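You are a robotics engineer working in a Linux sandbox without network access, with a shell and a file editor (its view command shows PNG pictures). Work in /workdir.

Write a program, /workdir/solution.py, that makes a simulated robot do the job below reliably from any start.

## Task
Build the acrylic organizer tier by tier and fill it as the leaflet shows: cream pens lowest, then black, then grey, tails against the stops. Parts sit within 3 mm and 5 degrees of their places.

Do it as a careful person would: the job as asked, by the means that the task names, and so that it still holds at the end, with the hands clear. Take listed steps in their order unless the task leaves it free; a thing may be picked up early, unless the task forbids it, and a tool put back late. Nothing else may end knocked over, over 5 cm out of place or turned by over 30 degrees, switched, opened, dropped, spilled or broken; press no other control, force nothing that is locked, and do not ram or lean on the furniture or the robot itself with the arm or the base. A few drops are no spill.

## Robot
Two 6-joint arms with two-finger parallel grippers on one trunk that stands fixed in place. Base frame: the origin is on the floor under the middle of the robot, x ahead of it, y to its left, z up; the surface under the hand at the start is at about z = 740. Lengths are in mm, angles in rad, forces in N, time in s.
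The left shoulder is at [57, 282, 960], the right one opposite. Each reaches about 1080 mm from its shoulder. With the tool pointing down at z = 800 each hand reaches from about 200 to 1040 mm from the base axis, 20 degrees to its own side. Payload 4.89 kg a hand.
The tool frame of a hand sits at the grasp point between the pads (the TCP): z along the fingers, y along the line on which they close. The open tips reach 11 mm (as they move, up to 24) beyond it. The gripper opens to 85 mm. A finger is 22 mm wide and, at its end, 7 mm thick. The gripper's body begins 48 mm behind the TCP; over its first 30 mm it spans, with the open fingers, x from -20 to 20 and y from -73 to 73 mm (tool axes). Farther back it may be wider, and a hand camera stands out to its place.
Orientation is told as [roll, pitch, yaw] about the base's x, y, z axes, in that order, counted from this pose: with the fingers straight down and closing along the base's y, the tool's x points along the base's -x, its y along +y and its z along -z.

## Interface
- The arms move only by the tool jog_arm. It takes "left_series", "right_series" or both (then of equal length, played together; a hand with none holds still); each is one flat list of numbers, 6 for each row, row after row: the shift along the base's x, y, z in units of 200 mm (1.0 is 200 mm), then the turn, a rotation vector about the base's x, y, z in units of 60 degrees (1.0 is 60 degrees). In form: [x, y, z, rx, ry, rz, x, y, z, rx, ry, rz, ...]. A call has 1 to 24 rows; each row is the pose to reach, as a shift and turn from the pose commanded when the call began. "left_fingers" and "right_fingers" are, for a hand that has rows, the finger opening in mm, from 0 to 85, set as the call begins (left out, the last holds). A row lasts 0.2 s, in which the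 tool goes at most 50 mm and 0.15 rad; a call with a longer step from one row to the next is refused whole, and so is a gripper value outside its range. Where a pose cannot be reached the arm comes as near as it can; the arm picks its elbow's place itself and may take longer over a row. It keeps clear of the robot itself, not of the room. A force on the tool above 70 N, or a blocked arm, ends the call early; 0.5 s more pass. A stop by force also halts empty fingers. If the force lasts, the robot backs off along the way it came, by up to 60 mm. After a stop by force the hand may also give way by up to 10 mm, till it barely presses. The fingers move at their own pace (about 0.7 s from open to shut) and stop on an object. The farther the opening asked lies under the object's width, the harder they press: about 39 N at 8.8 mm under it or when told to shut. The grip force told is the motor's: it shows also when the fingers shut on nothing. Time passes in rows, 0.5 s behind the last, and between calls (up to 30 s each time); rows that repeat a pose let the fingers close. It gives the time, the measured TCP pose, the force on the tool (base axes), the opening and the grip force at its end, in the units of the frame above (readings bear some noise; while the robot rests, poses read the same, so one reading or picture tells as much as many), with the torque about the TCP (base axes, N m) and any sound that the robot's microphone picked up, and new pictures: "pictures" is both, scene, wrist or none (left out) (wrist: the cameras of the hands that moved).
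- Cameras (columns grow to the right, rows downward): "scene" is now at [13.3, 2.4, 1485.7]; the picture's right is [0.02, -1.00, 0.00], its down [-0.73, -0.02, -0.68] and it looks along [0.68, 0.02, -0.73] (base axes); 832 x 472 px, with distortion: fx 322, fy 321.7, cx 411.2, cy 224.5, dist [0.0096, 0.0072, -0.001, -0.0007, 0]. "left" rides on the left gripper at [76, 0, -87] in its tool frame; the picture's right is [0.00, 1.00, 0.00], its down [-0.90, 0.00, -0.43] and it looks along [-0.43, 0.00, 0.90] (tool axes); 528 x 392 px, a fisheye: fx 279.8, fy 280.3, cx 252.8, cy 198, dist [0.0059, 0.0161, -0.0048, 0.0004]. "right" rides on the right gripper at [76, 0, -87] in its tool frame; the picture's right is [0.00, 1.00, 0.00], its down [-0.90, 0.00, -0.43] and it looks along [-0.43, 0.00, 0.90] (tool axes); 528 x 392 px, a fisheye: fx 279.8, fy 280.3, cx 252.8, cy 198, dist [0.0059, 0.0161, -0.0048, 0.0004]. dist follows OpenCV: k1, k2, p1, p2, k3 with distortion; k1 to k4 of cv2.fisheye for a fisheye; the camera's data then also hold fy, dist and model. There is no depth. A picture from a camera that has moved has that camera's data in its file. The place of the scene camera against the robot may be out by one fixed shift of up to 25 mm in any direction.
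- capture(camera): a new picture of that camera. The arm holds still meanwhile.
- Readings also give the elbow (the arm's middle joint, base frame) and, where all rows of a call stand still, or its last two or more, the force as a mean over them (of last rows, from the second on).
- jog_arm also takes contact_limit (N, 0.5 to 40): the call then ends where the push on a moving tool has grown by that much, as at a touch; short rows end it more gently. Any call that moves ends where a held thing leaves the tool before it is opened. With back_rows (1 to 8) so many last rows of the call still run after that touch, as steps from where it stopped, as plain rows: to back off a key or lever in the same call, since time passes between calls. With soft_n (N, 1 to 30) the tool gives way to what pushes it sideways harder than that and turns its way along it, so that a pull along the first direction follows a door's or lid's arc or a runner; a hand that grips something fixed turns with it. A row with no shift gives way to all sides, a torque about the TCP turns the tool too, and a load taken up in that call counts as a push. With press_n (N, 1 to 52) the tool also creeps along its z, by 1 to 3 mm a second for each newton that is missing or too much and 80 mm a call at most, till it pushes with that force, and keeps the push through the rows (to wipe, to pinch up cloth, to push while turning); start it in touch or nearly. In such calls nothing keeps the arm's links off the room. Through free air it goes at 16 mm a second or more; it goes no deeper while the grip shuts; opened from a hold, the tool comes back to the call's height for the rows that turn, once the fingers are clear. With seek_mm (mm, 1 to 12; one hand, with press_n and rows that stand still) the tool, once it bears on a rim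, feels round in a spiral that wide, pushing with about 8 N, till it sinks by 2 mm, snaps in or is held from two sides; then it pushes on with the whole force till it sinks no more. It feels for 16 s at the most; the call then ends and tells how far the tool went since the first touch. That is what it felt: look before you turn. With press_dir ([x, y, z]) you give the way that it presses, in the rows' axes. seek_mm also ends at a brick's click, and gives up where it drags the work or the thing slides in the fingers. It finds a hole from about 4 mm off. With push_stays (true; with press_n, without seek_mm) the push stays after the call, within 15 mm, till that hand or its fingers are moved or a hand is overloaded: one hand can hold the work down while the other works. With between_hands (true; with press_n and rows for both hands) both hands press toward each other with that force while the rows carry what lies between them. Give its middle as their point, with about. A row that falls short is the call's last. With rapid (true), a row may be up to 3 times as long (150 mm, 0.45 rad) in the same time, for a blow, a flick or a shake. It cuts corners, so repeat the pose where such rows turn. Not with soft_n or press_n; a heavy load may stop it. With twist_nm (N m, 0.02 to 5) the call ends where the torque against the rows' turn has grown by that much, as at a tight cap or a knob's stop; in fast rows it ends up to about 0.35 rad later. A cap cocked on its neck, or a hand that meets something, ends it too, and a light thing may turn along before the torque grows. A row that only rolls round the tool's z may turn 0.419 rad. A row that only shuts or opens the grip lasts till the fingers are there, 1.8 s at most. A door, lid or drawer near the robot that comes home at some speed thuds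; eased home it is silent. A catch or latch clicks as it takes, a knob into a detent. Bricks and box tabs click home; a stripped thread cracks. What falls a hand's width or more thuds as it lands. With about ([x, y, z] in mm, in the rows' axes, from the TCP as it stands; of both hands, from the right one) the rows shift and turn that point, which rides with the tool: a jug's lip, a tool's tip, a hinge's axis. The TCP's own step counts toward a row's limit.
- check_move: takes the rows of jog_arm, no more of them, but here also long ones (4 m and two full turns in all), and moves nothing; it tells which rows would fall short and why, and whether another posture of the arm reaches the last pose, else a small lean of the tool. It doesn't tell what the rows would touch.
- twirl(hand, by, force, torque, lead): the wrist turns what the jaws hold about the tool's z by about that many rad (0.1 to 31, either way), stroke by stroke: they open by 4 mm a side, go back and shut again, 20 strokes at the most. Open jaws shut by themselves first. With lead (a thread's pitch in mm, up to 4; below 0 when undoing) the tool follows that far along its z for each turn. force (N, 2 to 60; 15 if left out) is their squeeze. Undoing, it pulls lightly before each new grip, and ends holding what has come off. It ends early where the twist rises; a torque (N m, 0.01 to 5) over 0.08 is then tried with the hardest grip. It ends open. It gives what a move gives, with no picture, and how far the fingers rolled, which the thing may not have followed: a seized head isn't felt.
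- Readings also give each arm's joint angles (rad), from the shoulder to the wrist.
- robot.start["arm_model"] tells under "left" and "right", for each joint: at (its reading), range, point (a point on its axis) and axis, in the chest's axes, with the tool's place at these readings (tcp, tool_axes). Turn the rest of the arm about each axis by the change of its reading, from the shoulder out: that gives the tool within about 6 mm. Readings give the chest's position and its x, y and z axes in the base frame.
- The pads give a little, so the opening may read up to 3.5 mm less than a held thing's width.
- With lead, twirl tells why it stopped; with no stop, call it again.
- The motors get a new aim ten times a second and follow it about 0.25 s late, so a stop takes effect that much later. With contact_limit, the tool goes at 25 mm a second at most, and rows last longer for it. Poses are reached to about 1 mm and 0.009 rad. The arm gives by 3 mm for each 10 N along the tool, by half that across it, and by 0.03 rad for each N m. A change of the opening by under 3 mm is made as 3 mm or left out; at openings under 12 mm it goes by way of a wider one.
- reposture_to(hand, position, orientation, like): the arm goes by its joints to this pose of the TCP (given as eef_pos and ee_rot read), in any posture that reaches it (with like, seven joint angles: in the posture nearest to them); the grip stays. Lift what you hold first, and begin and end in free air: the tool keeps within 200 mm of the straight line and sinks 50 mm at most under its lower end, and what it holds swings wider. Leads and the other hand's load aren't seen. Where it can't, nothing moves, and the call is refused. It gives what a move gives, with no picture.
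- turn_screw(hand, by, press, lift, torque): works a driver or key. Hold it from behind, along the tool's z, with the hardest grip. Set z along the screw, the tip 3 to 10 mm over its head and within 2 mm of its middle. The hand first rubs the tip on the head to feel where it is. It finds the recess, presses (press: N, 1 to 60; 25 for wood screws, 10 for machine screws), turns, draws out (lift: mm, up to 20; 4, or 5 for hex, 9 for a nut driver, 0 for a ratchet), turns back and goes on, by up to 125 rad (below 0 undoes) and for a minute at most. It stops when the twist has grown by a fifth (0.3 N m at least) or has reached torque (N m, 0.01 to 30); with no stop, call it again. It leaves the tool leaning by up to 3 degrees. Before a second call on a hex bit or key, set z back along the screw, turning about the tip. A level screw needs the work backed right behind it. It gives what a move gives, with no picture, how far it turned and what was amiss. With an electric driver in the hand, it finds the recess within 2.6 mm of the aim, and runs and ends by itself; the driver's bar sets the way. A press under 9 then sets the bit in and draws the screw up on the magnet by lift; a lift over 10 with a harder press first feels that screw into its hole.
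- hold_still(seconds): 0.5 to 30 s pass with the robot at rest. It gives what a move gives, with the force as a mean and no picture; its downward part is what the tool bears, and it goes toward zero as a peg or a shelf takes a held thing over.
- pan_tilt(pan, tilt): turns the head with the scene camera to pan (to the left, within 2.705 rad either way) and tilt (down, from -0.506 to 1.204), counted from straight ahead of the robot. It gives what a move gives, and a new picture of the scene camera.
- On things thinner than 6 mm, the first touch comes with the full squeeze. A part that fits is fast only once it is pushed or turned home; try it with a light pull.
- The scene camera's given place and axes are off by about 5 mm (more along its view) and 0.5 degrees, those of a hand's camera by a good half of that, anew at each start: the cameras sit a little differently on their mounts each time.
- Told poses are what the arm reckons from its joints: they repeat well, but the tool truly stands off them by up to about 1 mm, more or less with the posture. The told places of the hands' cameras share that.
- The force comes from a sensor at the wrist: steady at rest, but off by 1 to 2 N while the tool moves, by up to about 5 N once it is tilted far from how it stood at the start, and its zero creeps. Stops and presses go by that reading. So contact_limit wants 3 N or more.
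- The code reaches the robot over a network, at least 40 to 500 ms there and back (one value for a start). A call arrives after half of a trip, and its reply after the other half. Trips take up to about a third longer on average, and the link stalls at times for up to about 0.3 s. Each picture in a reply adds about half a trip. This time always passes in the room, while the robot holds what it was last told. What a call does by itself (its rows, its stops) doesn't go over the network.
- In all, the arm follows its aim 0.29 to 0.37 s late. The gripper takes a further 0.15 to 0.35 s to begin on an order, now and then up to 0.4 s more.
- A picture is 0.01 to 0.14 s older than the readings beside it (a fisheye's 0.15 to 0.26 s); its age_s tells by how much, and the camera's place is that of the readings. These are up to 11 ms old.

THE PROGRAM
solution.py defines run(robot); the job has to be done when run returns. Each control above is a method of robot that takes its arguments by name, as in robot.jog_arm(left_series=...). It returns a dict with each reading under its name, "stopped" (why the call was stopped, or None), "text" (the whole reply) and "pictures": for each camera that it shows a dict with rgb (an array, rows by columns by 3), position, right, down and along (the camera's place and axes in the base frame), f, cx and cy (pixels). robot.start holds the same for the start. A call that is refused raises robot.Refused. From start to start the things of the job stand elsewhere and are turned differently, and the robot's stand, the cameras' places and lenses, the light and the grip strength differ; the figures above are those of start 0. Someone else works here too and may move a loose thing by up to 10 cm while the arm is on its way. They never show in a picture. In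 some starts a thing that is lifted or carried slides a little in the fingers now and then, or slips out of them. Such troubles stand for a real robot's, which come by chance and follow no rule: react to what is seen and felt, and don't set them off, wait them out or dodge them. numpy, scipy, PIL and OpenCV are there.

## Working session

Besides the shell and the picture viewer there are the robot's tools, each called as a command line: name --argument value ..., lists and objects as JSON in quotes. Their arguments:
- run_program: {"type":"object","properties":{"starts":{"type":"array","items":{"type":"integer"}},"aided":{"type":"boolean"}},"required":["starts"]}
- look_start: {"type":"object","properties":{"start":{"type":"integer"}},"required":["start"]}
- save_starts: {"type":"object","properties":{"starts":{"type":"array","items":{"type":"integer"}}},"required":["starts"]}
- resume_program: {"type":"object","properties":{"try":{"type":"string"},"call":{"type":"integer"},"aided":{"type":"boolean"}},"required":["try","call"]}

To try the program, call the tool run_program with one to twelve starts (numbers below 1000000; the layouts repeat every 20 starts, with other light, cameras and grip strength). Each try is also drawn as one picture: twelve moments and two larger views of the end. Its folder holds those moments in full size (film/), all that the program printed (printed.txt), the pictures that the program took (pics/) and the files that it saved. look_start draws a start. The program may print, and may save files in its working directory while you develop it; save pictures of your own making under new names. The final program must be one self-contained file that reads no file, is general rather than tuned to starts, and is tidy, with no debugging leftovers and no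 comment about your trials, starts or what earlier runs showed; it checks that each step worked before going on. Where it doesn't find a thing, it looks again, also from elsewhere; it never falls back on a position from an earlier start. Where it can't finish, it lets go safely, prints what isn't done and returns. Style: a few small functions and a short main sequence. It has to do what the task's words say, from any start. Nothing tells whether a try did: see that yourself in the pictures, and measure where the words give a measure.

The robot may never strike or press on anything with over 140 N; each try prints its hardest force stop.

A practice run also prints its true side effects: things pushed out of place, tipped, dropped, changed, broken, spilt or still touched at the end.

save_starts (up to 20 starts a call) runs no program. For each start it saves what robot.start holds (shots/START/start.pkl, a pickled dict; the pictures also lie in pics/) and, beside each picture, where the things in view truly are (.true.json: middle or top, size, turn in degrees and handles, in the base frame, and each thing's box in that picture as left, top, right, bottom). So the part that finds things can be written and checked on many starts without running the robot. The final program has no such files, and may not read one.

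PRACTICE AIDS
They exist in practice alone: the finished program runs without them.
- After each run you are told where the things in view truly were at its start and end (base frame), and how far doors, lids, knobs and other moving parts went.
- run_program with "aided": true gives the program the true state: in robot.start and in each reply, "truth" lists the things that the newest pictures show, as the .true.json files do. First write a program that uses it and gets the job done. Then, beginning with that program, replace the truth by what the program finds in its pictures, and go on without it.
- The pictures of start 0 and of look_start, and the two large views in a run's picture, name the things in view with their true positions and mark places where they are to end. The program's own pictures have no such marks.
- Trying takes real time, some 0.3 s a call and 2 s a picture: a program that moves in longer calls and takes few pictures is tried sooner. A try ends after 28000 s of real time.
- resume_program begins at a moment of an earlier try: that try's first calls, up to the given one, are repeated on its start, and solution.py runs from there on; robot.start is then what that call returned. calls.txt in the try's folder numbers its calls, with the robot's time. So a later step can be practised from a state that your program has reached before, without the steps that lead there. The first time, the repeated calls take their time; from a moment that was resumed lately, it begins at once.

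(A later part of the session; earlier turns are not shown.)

View /workdir/v/sc0.png

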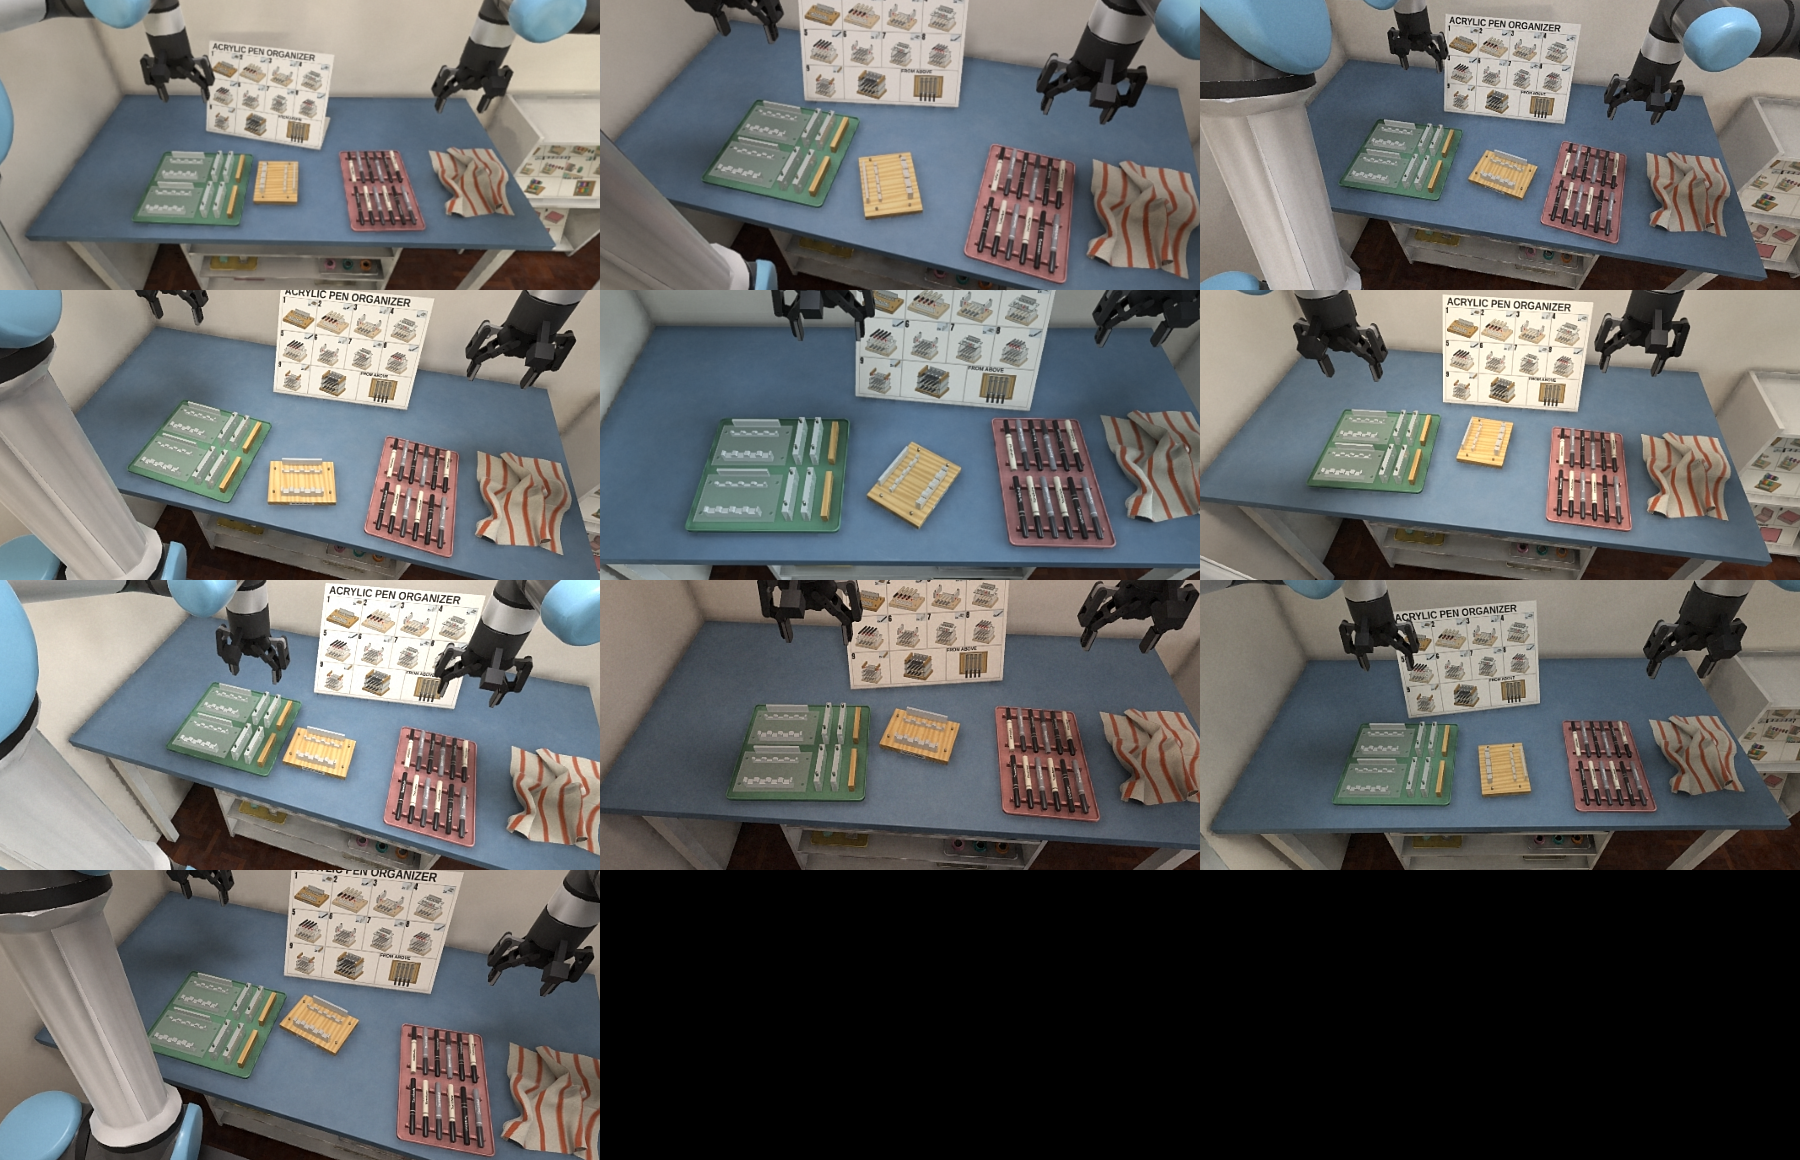

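View /workdir/v/sc1.png

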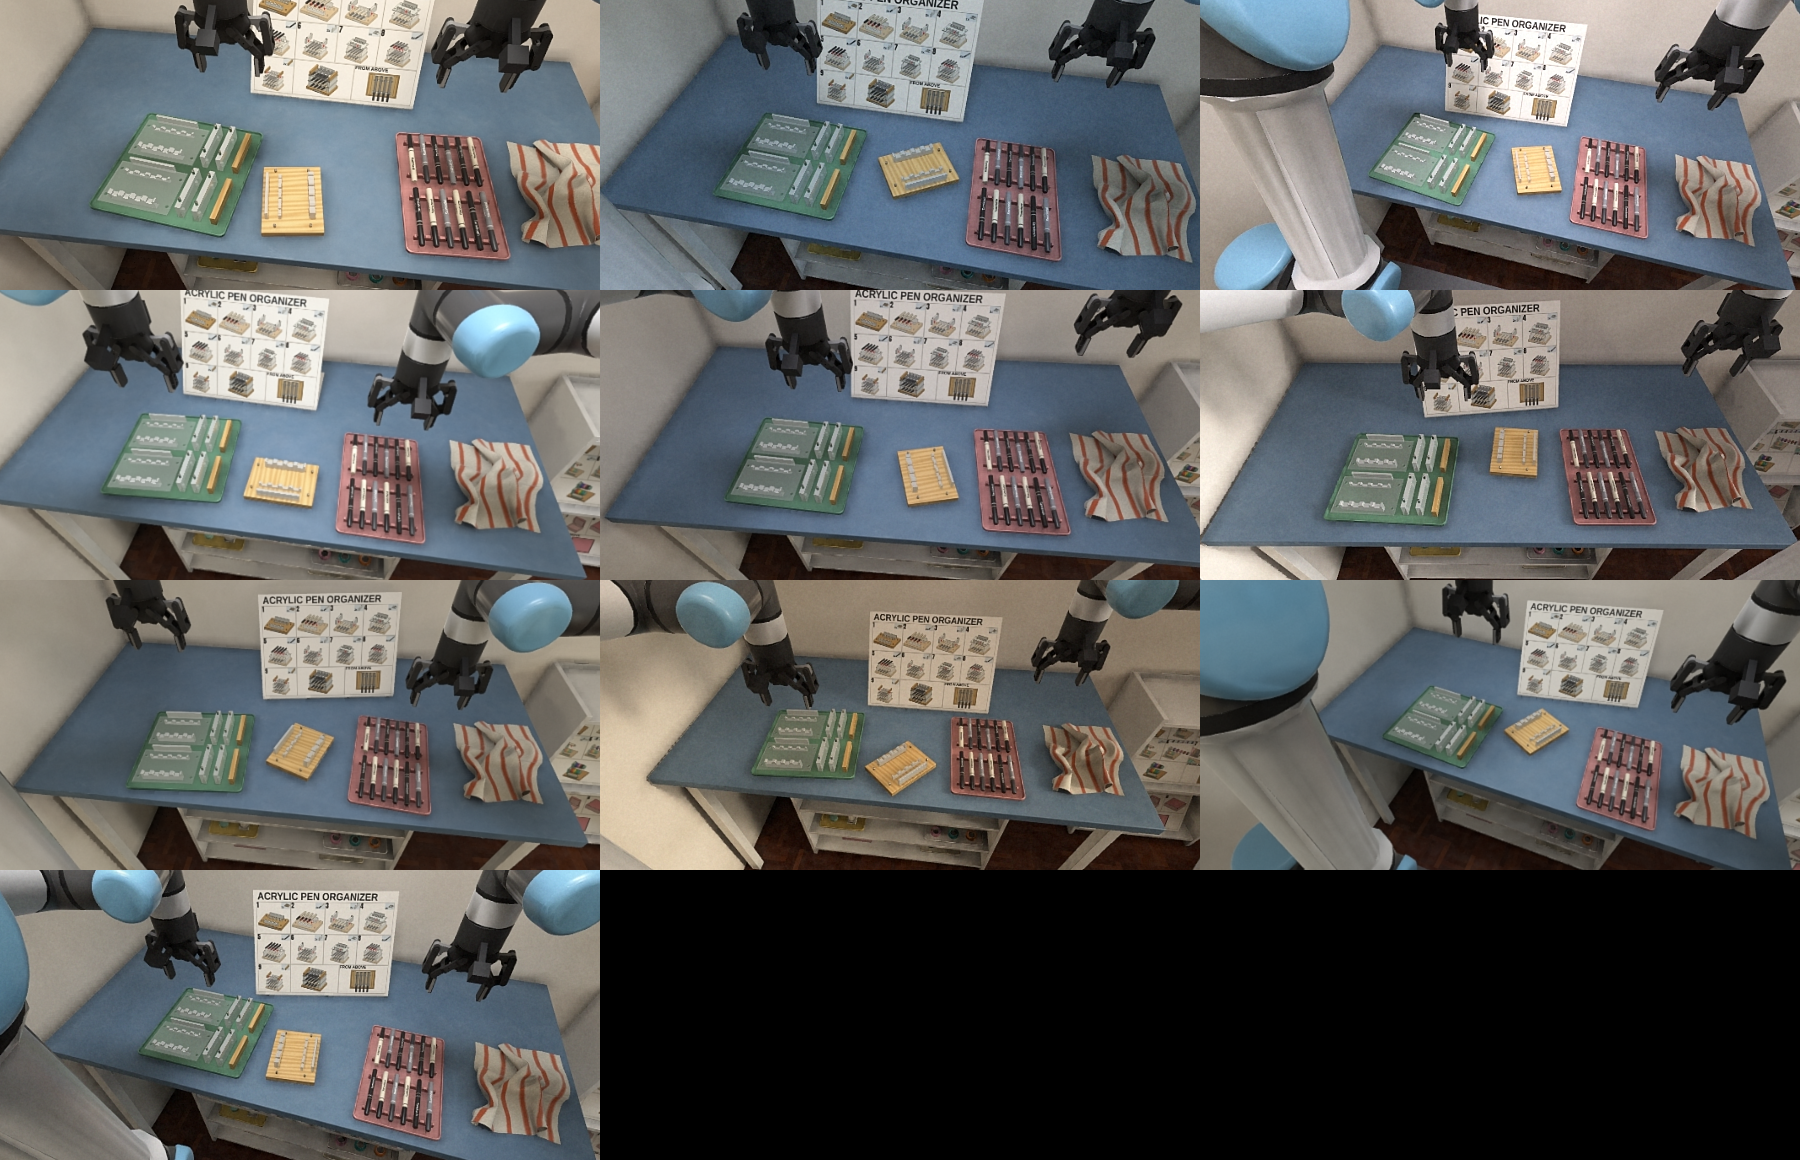

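look_start --start 4

```text
clock: 0.0
left_eef_pos: [549.2, 111.8, 1053.4]
left_ee_rot: [0.0, 0.0, 0.0]
left_ft_force: [0.0, 0.0, 0.0]
left_ft_torque: [0.0, 0.0, 0.0]
left_finger_gap: 85.1
left_finger_force: 0.2
left_joint angles: [0.328, 0.187, 0.0, 1.595, 1.782, 1.571, 0.328]
left_elbow: [132.0, 388.1, 1378.0]
right_eef_pos: [577.5, -382.7, 1020.3]
right_ee_rot: [-0.002, 0.0, 0.0]
right_ft_force: [0.0, 0.0, 0.0]
right_ft_torque: [0.0, 0.0, 0.0]
right_finger_gap: 85.1
right_finger_force: 0.0
right_joint angles: [-0.188, 0.068, 0.0, 1.819, 1.888, 1.573, -0.188]
right_elbow: [90.0, -418.0, 1383.9]
chest position: [-0.2, -0.1, 959.9]
chest axes: [[1.0, 0.0004, 0.0], [-0.0004, 1.0, 0.0], [0.0, 0.0, 1.0]]
head pan, tilt: [0.009, 0.983]
pictures: runs/002_start4/pics/000_scene.png, runs/002_start4/pics/000_right.png, runs/002_start4/pics/000_left.png
```

```bash
cd /workdir; python3 -c "
import cv2,numpy as np
im=cv2.imread('shots/3/pics/000_scene.png')[20:180,370:570]
cv2.imwrite('v/a.png',cv2.resize(im,None,fx=7,fy=7,interpolation=cv2.INTER_CUBIC))
"; ls; ls pics
```

```text
pics
runs
shots
start0
v
```

View /workdir/v/a.png

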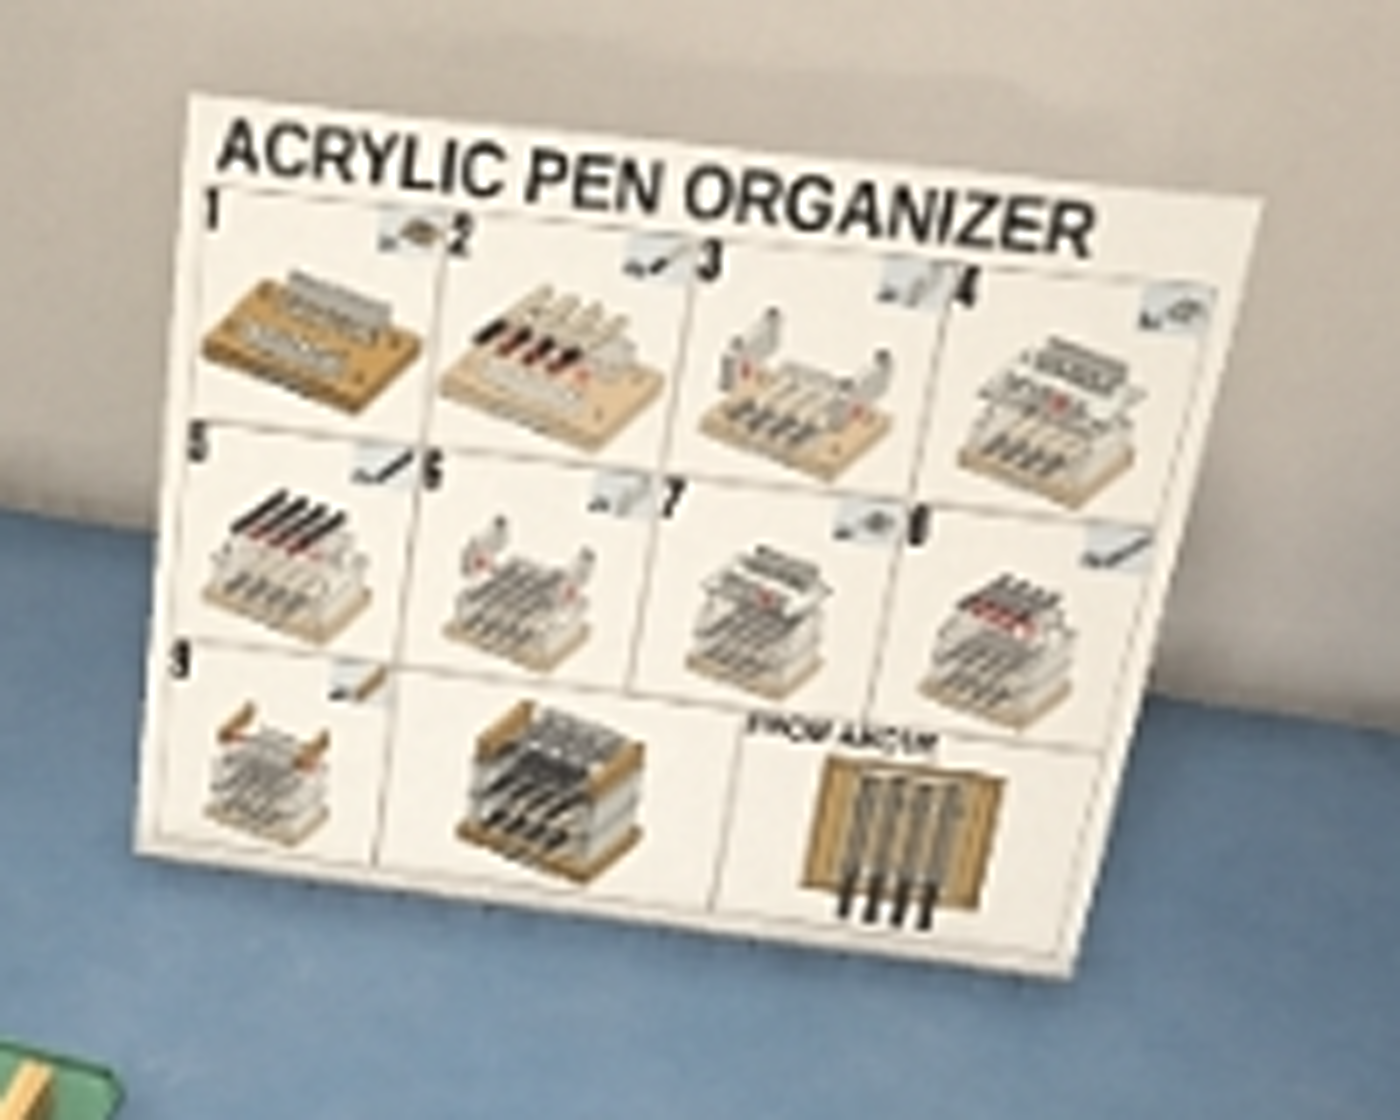

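View /workdir/runs/002_start4/pics/000_scene.png

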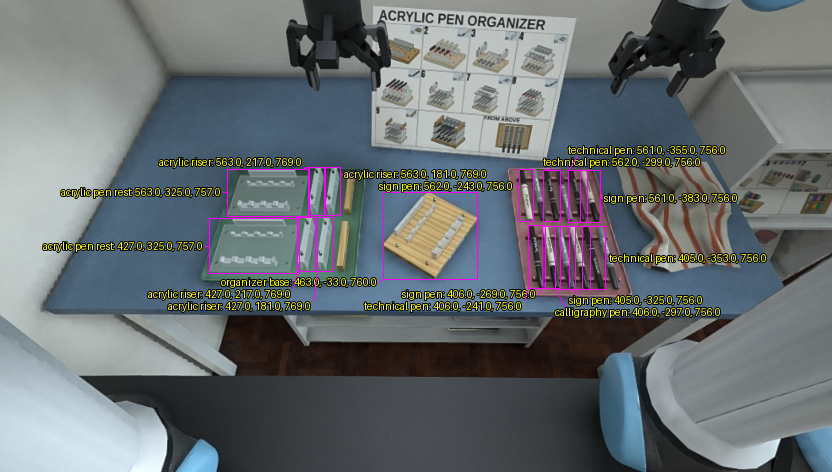

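```bash
cd /workdir; ls -R runs; cat runs/002_start4/pics/*.json | head -c 3000; python3 -c "
import cv2,numpy as np
ims=[cv2.imread(f'shots/4/pics/000_{c}.png') for c in ['left','right']]
cv2.imwrite('v/a.png',cv2.resize(np.hstack(ims),None,fx=1.8,fy=1.8,interpolation=cv2.INTER_CUBIC))
"
```

```text
runs:
002_start4

runs/002_start4:
pics

runs/002_start4/pics:
000_left.json
000_left.png
000_right.json
000_right.png
000_scene.json
000_scene.png
{"position": [473.3, 112.0, 1139.7], "right": [-0.0018, 1.0, -0.0009], "down": [0.9025, 0.0021, 0.4307], "along": [0.4307, -0.0001, -0.9025], "f": 279.8, "cx": 252.8, "cy": 198.0, "fy": 280.3, "dist": [0.0059, 0.0161, -0.0048, 0.0004], "model": "fisheye", "age_s": 0.191}{"position": [500.9, -381.8, 1107.1], "right": [-0.0018, 1.0, -0.0031], "down": [0.9025, 0.003, 0.4307], "along": [0.4307, -0.002, -0.9025], "f": 279.8, "cx": 252.8, "cy": 198.0, "fy": 280.3, "dist": [0.0059, 0.0161, -0.0048, 0.0004], "model": "fisheye", "age_s": 0.189}{"position": [0.5, 0.7, 1470.2], "right": [0.0086, -1.0, 0.0], "down": [-0.8323, -0.0071, -0.5542], "along": [0.5542, 0.0047, -0.8324], "f": 402.2, "cx": 411.2, "cy": 224.5, "fy": 401.9, "dist": [0.0096, 0.0072, -0.001, -0.0007, 0], "model": "radial", "age_s": 0.022}
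```

View /workdir/v/a.png

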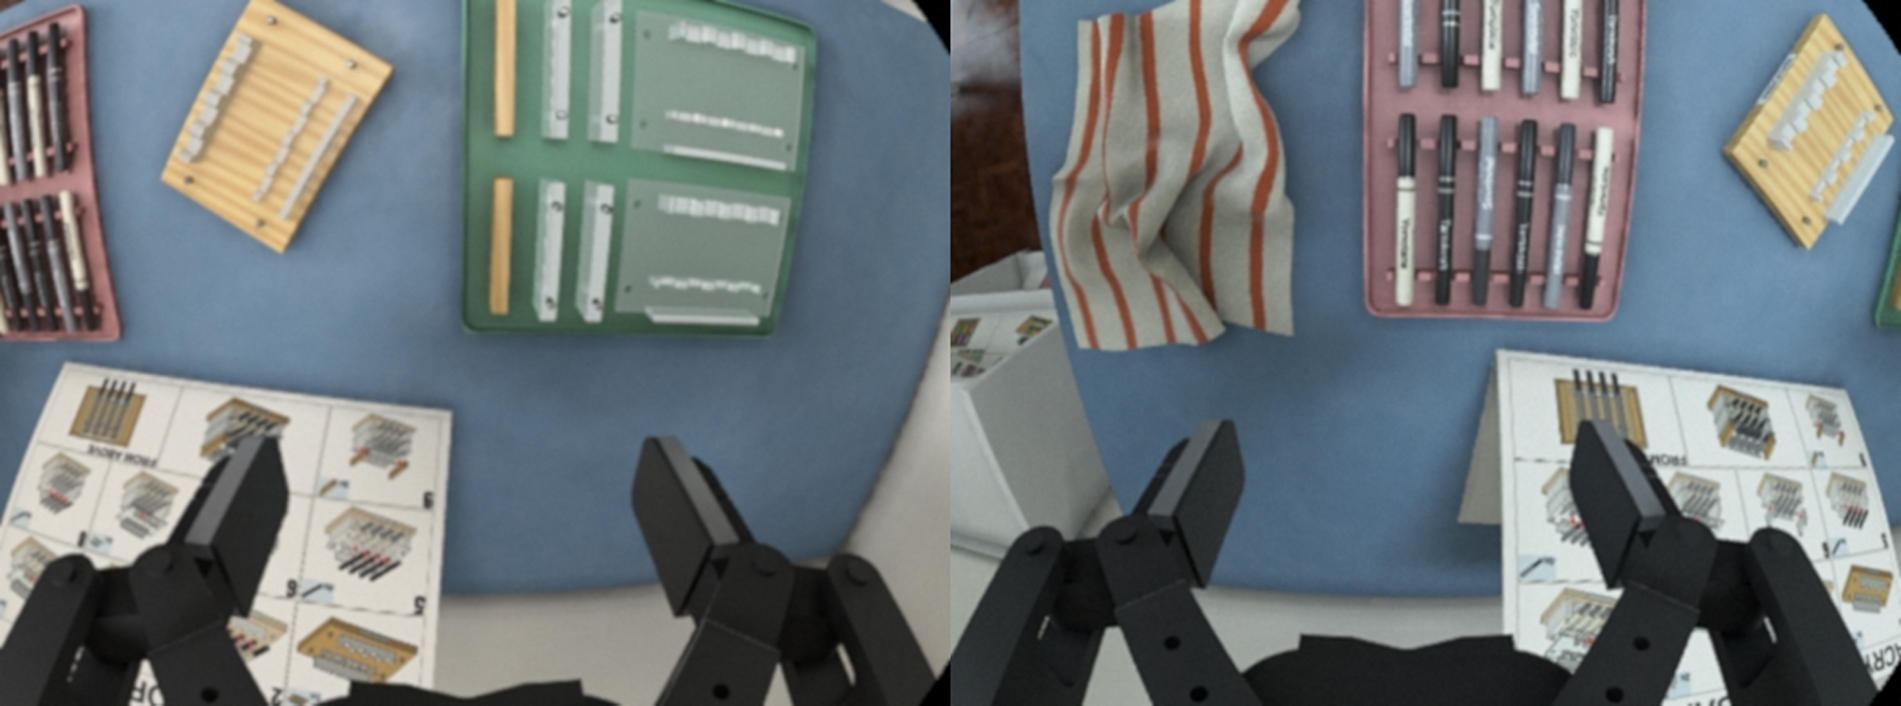

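```bash
cd /workdir; cat > lib.py <<'EOF'
import numpy as np, cv2, json
from scipy.spatial.transform import Rotation as Rot
def load(path):
    c=json.load(open(path.replace('.png','.json')))
    for k in ('position','right','down','along','dist'): c[k]=np.array(c[k],float)
    c['rgb']=cv2.imread(path)[:,:,::-1].copy()
    return c
def axes(c): return np.array([c['right'],c['down'],c['along']])
def project(c,P):
    P=np.asarray(P,float); q=(P-c['position'])@axes(c).T
    x,y,z=q[...,0],q[...,1],q[...,2]; k=c['dist']
    if c['model']=='fisheye':
        r=np.hypot(x,y)+1e-9; t=np.arctan2(r,z); t2=t*t
        s=t*(1+t2*(k[0]+t2*(k[1]+t2*(k[2]+t2*k[3]))))/r
        u,v=x*s,y*s
    else:
        x,y=x/z,y/z; r2=x*x+y*y; s=1+r2*(k[0]+r2*(k[1]+r2*k[4]))
        u=x*s+2*k[2]*x*y+k[3]*(r2+2*x*x); v=y*s+k[2]*(r2+2*y*y)+2*k[3]*x*y
    return np.stack([c['cx']+c['f']*u,c['cy']+c['fy']*v],-1)
def ray(c,px):
    px=np.asarray(px,float).reshape(-1,1,2); K=np.array([[c['f'],0,c['cx']],[0,c['fy'],c['cy']],[0,0,1]])
    n=(cv2.fisheye.undistortPoints(px,K,c['dist']) if c['model']=='fisheye' else cv2.undistortPoints(px,K,c['dist'])).reshape(-1,2)
    d=np.c_[n,np.ones(len(n))]@axes(c)
    return d/np.linalg.norm(d,axis=1)[:,None]
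def onz(c,px,z):
    d=ray(c,px); return c['position']+d*((z-c['position'][2])/d[:,2])[:,None]
EOF
python3 -c "
from lib import *
c=load('shots/4/pics/000_scene.png')
print(onz(c,[(372,146),(556,158)],740))
for z in (950,1000,1020,1050): print(onz(c,[(373,7),(576,18)],z))
l=load('shots/4/pics/000_left.png')
print(onz(l,[(36,202),(251,228)],740))
"

```

```text
[[ 722.07121058  104.96284043  740.        ]
 [ 685.11613004 -347.89622867  740.        ]]
[[ 975.97483597  100.87813813  950.        ]
 [ 930.55003017 -377.31311062  950.        ]]
[[ 882.21524005   91.24932823 1000.        ]
 [ 841.15652477 -340.97967053 1000.        ]]
[[ 844.71140168   87.39780428 1020.        ]
 [ 805.39912261 -326.4462945  1020.        ]]
[[ 788.45564412   81.62051834 1050.        ]
 [ 751.76301937 -304.64623045 1050.        ]]
[[ 673.83563386 -320.3729763   740.        ]
 [ 719.6254905   109.04417141  740.        ]]
```

```bash
cd /workdir; cat > mot.py <<'EOF'
import numpy as np
from scipy.spatial.transform import Rotation as Rot
R0=np.diag([-1.,1,-1])
def ori(yaw=0,pitch=0,roll=0): return Rot.from_euler('xyz',[roll,pitch,yaw],degrees=True).as_matrix()@R0
class Arm:
    def __init__(s,robot,name):
        s.r,s.n=robot,name; s.upd(robot.start)
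    def upd(s,rep):
        s.rep=rep; s.p=np.array(rep[s.n+'_eef_pos']); s.R=Rot.from_euler('xyz',rep[s.n+'_ee_rot']).as_matrix()@R0
        s.f=np.array(rep[s.n+'_ft_force']); s.gap=rep[s.n+'_finger_gap']
    def go(s,p,R=None,step=45,hold=1,fingers=None,**kw):
        R=s.R if R is None else R
        d=np.array(p,float)-s.p; w=Rot.from_matrix(R@s.R.T).as_rotvec()
        n=int(max(1,np.ceil(np.linalg.norm(d)/step),np.ceil(np.linalg.norm(w)/0.14)))
        if n+hold>24:
            s.go(s.p+d/2,Rot.from_rotvec(w/2).as_matrix()@s.R,step,0,fingers,**kw); return s.go(p,R,step,hold,None,**kw)
        rows=[np.r_[d*t/200,w*t/(np.pi/3)] for t in [min(1,(i+1)/n) for i in range(n+hold)]]
        if fingers is not None: kw[s.n+'_fingers']=fingers
        rep=s.r.jog_arm(**{s.n+'_series':[float(x) for x in np.ravel(rows)]},**kw); s.upd(rep)
        if rep['stopped']: print('STOP',rep['stopped'])
        return rep
    def view(s,target,R,dist):
        cam=np.array([76,0,-87.]); al=np.array([-0.43,0,0.903])
        p=np.array(target)-R@(cam+al*dist)
        rep=s.go(p,R,hold=2,pictures='wrist'); print('view',target,p.round(1),s.p,rep['clock']); return rep
EOF
cp mot.py solution.py; cat >> solution.py <<'EOF'
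def run(robot):
    L=Arm(robot,'left'); R=Arm(robot,'right')
    print(robot.start.get('truth'))
    L.go([450,300,1050])
    R.go([450,-300,1080])
    R.view([760,-110,890],ori(-5,-42),400); print(R.rep['text'])
    for y in (0,-110,-220):
        for z,x in ((960,795),(880,755),(810,725)):
            R.view([x+y*0.09+5,y,z],ori(-5,-38),190)
    R.go([450,-300,1050],ori())
    R.view([406,-297,756],ori(0,25),190)
    R.view([561,-310,756],ori(0,25),190)
    R.view([561,-310,756],ori(70,-20),190)
    R.go([450,-400,1050],ori())
    L.view([463,-33,760],ori(-34,25),200)
    L.view([463,-33,760],ori(-34,-30),190)
    L.view([463,-33,760],ori(-124,-30),190)
    L.view([463,-33,760],ori(-124,25),200)
    L.go([450,200,1000],ori())
    L.view([427,325,750],ori(0,25),190)
    L.view([427,180,770],ori(0,25),190)
    L.view([427,180,770],ori(0,-25),170)
    L.view([427,325,750],ori(0,-30),190)
    L.view([427,325,750],ori(-90,-30),190)
    L.go([450,200,1000],ori())
    L.view([427,170,770],ori(90,-25),170)
    L.go([450,200,1000],ori())
EOF
```

```text
(no output)
```

run_program --starts '[4]' --aided true

```text
start 4: the program ran to its end; ended at 79 s after 30 calls; force stops 0; side effects: none; picture: runs/003_start4/film.png
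truly, at the start (base frame, mm): organizer base middle [463.0, -33.0, 760.0], turned -34.0 degrees; sign pen middle [405.0, -325.0, 756.0], turned 89.0 degrees; sign pen middle [562.0, -243.0, 756.0], turned -91.0 degrees; sign pen middle [561.0, -383.0, 756.0], turned 89.0 degrees; sign pen middle [406.0, -269.0, 756.0], turned 89.0 degrees; acrylic riser middle [427.0, 217.0, 769.0], turned -90.0 degrees; acrylic riser middle [563.0, 217.0, 769.0], turned -90.0 degrees; acrylic pen rest middle [427.0, 325.0, 757.0], turned -90.0 degrees; technical pen middle [406.0, -241.0, 756.0], turned 89.0 degrees; technical pen middle [562.0, -299.0, 756.0], turned 89.0 degrees; technical pen middle [405.0, -353.0, 756.0], turned -91.0 degrees; technical pen middle [561.0, -355.0, 756.0], turned 89.0 degrees; acrylic riser middle [427.0, 181.0, 769.0], turned -90.0 degrees; acrylic riser middle [563.0, 181.0, 769.0], turned -90.0 degrees; acrylic pen rest middle [563.0, 325.0, 757.0], turned -90.0 degrees; calligraphy pen middle [406.0, -297.0, 756.0], turned 89.0 degrees
truly, at the end (base frame, mm): organizer base middle [463.0, -33.0, 760.0], turned -34.0 degrees; sign pen middle [405.0, -325.0, 756.0], turned 89.0 degrees; sign pen middle [562.0, -243.0, 756.0], turned -91.0 degrees; sign pen middle [561.0, -383.0, 756.0], turned 89.0 degrees; sign pen middle [406.0, -269.0, 756.0], turned 89.0 degrees; acrylic riser middle [427.0, 217.0, 769.0], turned -90.0 degrees; acrylic riser middle [563.0, 217.0, 769.0], turned -90.0 degrees; acrylic pen rest middle [427.0, 325.0, 757.0], turned -90.0 degrees; technical pen middle [406.0, -241.0, 756.0], turned 89.0 degrees; technical pen middle [562.0, -299.0, 756.0], turned 89.0 degrees; technical pen middle [405.0, -353.0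, 756.0], turned -91.0 degrees; technical pen middle [561.0, -355.0, 756.0], turned 89.0 degrees; acrylic riser middle [427.0, 181.0, 769.0], turned -90.0 degrees; acrylic riser middle [563.0, 181.0, 769.0], turned -90.0 degrees; acrylic pen rest middle [563.0, 325.0, 757.0], turned -90.0 degrees; calligraphy pen middle [406.0, -297.0, 756.0], turned 89.0 degrees
': 90, 'foot_top_z': [750.0, 762.0]}]
view [760, -110, 890] [ 506.2  -87.8 1029.5] [ 506.6  -87.9 1029.6] 6.6
clock: 6.6
left_eef_pos: [449.7, 299.9, 1050.1]
left_ee_rot: [0.0, 0.0, 0.0]
left_ft_force: [0.8, 0.0, -0.6]
left_mean force: [0.59, 0.07, -0.32]
left_ft_torque: [0.0, 0.11, 0.0]
left_finger_gap: 85.1
left_finger_force: 0.0
left_joint angles: [-0.035, -0.234, 0.0, 2.012, 1.78, 1.571, -0.035]
left_elbow: [-38.2, 410.0, 1373.0]
right_eef_pos: [506.6, -87.9, 1029.6]
right_ee_rot: [0.002, -0.733, -0.086]
right_ft_force: [1.7, -0.5, -0.3]
right_mean force: [1.95, 0.03, 0.34]
right_ft_torque: [0.04, 0.12, 0.09]
right_finger_gap: 85.1
right_finger_force: 0.1
right_joint angles: [0.578, 0.072, 0.0, 2.133, 2.822, 1.993, 0.525]
right_elbow: [81.9, -398.0, 1383.8]
right joints allow a turn about the tool's z of: [2.443, -3.491]
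chest position: [-0.2, -0.1, 959.9]
chest axes: [[1.0, 0.0, 0.0], [0.0, 1.0, 0.0], [0.0, 0.0, 1.0]]
head pan, tilt: [0.009, 0.983]
view [800.0, 0, 960] [ 743.7    4.9 1023.1] [ 743.8    4.4 1023.1] 9.4
view [760.0, 0, 880] [703.7   4.9 943.1] [703.5   5.2 942.7] 11.3
view [730.0, 0, 810] [673.7   4.9 873.1] [673.7   5.2 873.3] 13.3
view [790.1, -110, 960] [ 733.8 -105.1 1023.1] [ 734.1 -104.9 1023.3] 15.8
view [750.1, -110, 880] [ 693.8 -105.1  943.1] [ 693.6 -105.2  943.4] 17.7
view [720.1, -110, 810] [ 663.8 -105.1  873.1] [ 663.5 -105.1  872.7] 19.6
view [780.2, -220, 960] [ 723.9 -215.1 1023.1] [ 724.2 -215.7 1023. ] 22.1
view [740.2, -220, 880] [ 683.9 -215.1  943.1] [ 683.8 -214.8  943.1] 24.1
view [710.2, -220, 810] [ 653.9 -215.1  873.1] [ 654.  -215.1  873.6] 26.0
view [406, -297, 756] [ 436.6 -297.   835.1] [ 436.6 -297.   834.4] 31.2
view [561, -310, 756] [ 591.6 -310.   835.1] [ 592.  -309.7  835.2] 33.5
view [561, -310, 756] [ 549.3 -342.2  833.5] [ 549.3 -342.1  833.8] 37.3
view [463, -33, 760] [488.3 -50.1 849.1] [488.4 -50.1 849.2] 43.9
view [463, -33, 760] [423.9  -6.6 830.4] [424.1  -6.6 830.7] 46.9
view [463, -33, 760] [489.4   6.1 830.4] [488.7   6.2 829.8] 50.8
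view [463, -33, 760] [445.9 -58.3 849.1] [446.6 -57.8 849.4] 53.7
view [427, 325, 750] [457.6 325.  829.1] [457.8 325.6 828.7] 60.6
view [427, 180, 770] [457.6 180.  849.1] [457.5 179.7 849.2] 62.9
view [427, 180, 770] [401.5 180.  831.5] [401.6 179.7 832.1] 65.8
view [427, 325, 750] [379.8 325.  820.4] [390.2 255.7 825.4] 67.5
view [427, 325, 750] [427.  372.2 820.4] [390.3 255.7 825.4] 68.9
view [427, 170, 770] [427.  144.5 831.5] [427.4 145.  830.4] 75.1
```

```bash
cd /workdir; ls runs/003_start4 runs/003_start4/pics | tr '\n' ' '; cat runs/003_start4/calls.txt | cut -c1-200; cat > mont.py <<'EOF'
import sys,cv2,numpy as np
def mont(files,cols=3,sc=1.2,out='v/a.png',rot=False):
    ims=[]
    for f in files:
        im=cv2.imread(f) if isinstance(f,str) else f
        if rot: im=im[::-1,::-1].copy()
        im=cv2.resize(im,None,fx=sc,fy=sc,interpolation=cv2.INTER_CUBIC)
        if isinstance(f,str): cv2.putText(im,f.split('/')[-1][:-4],(3,14),0,0.5,(0,255,255),1)
        ims.append(im)
    H=max(i.shape[0] for i in ims); W=max(i.shape[1] for i in ims)
    ims=[np.pad(i,((0,H-i.shape[0]),(0,W-i.shape[1]),(0,0))) for i in ims]
    while len(ims)%cols: ims.append(ims[0]*0)
    cv2.imwrite(out,np.vstack([np.hstack(ims[i:i+cols]) for i in range(0,len(ims),cols)]))
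if __name__=='__main__':
    mont(sys.argv[5:],int(sys.argv[2]),float(sys.argv[3]),sys.argv[1],int(sys.argv[4]))
EOF
python3 mont.py v/a.png 3 1.2 1 $(ls runs/003_start4/pics/*right.png | sed -n 3,11p); python3 mont.py v/b.png 1 3 1 $(ls runs/003_start4/pics/*right.png | sed -n 2p)
```

```text
runs/003_start4: calls.txt film film.png pics printed.txt solution.py  runs/003_start4/pics: 000_left.json 000_left.png 000_right.json 000_right.png 000_scene.json 000_scene.png 003_right.json 003_right.png 005_right.json 005_right.png 006_right.json 006_right.png 007_right.json 007_right.png 009_right.json 009_right.png 010_right.json 010_right.png 011_right.json 011_right.png 013_right.json 013_right.png 014_right.json 014_right.png 015_right.json 015_right.png 018_right.json 018_right.png 020_right.json 020_right.png 021_right.json 021_right.png 024_left.json 024_left.png 026_left.json 026_left.png 027_left.json 027_left.png 029_left.json 029_left.png 032_left.json 032_left.png 033_left.json 033_left.png 034_left.json 034_left.png 036_left.json 036_left.png 037_left.json 037_left.png 040_left.json 040_left.png 1 2.0 s jog_arm
2 4.1 s jog_arm
3 6.6 s jog_arm
4 9.4 s jog_arm
5 11.3 s jog_arm
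6 13.3 s jog_arm
7 15.8 s jog_arm
8 17.7 s jog_arm
9 19.6 s jog_arm
10 22.1 s jog_arm
11 24.1 s jog_arm
12 26.0 s jog_arm
13 28.8 s jog_arm
14 31.2 s jog_arm
15 33.5 s jog_arm
16 37.3 s jog_arm
17 40.6 s jog_arm
18 43.9 s jog_arm
19 46.9 s jog_arm
20 50.8 s jog_arm
21 53.7 s jog_arm
22 58.2 s jog_arm
23 60.6 s jog_arm
24 62.9 s jog_arm
25 65.8 s jog_arm
26 67.5 s jog_arm
27 68.9 s jog_arm
28 71.3 s jog_arm
29 75.1 s jog_arm
30 78.8 s jog_arm
```

View /workdir/v/a.png

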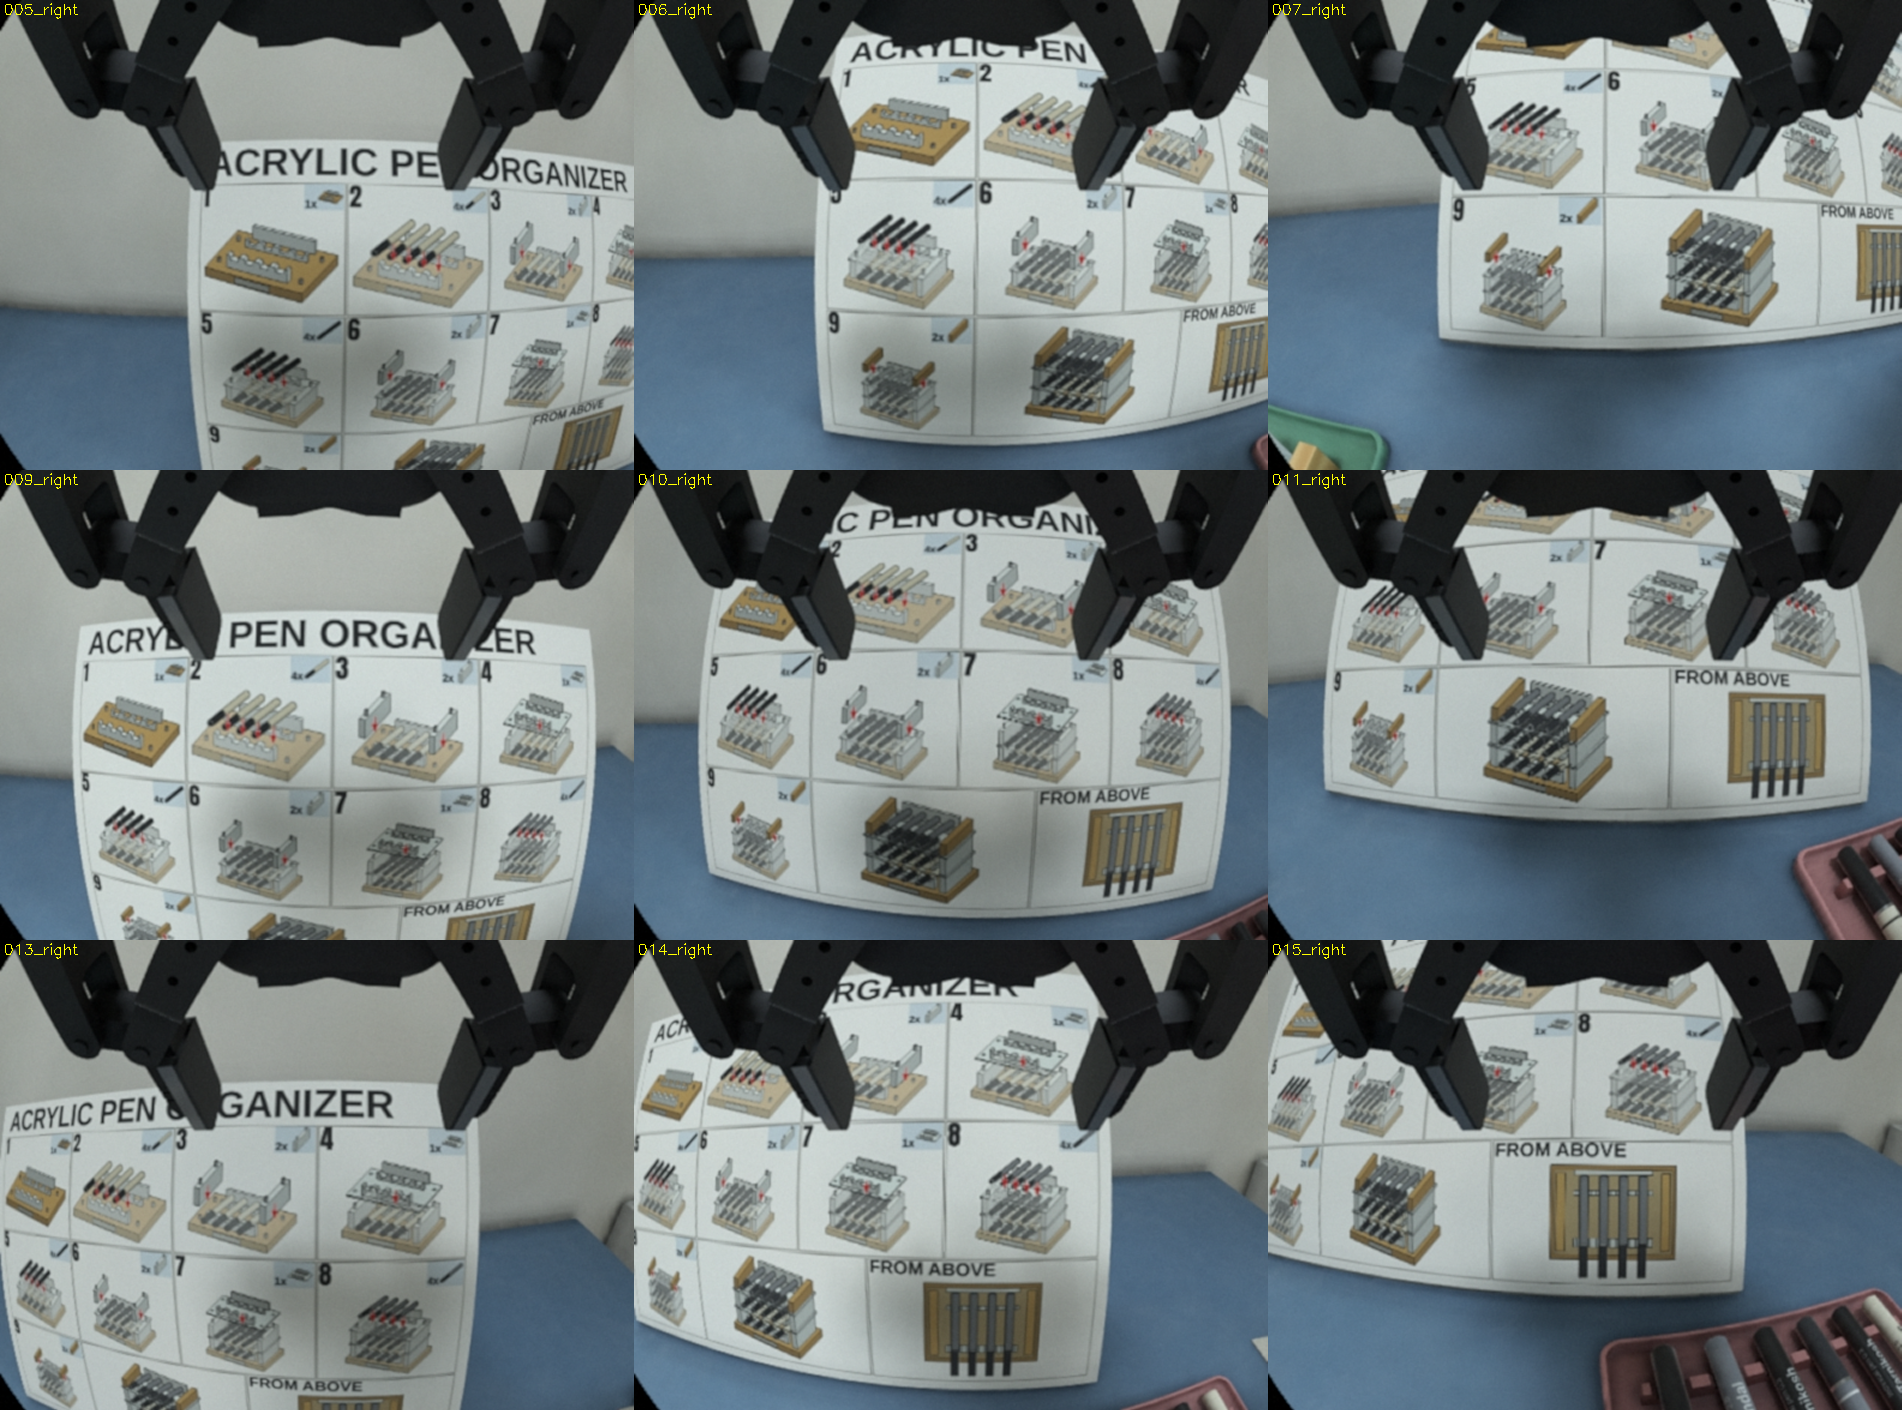

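```bash
cd /workdir; P=runs/003_start4/pics; python3 mont.py v/a.png 2 1.8 1 $P/024_left.png $P/026_left.png $P/027_left.png $P/029_left.png;  python3 mont.py v/b.png 2 1.8 1 $P/032_left.png $P/033_left.png $P/034_left.png $P/040_left.png; python3 mont.py v/c.png 2 1.8 1 $P/018_right.png $P/020_right.png $P/021_right.png $P/036_left.png
```

```text
(no output)
```

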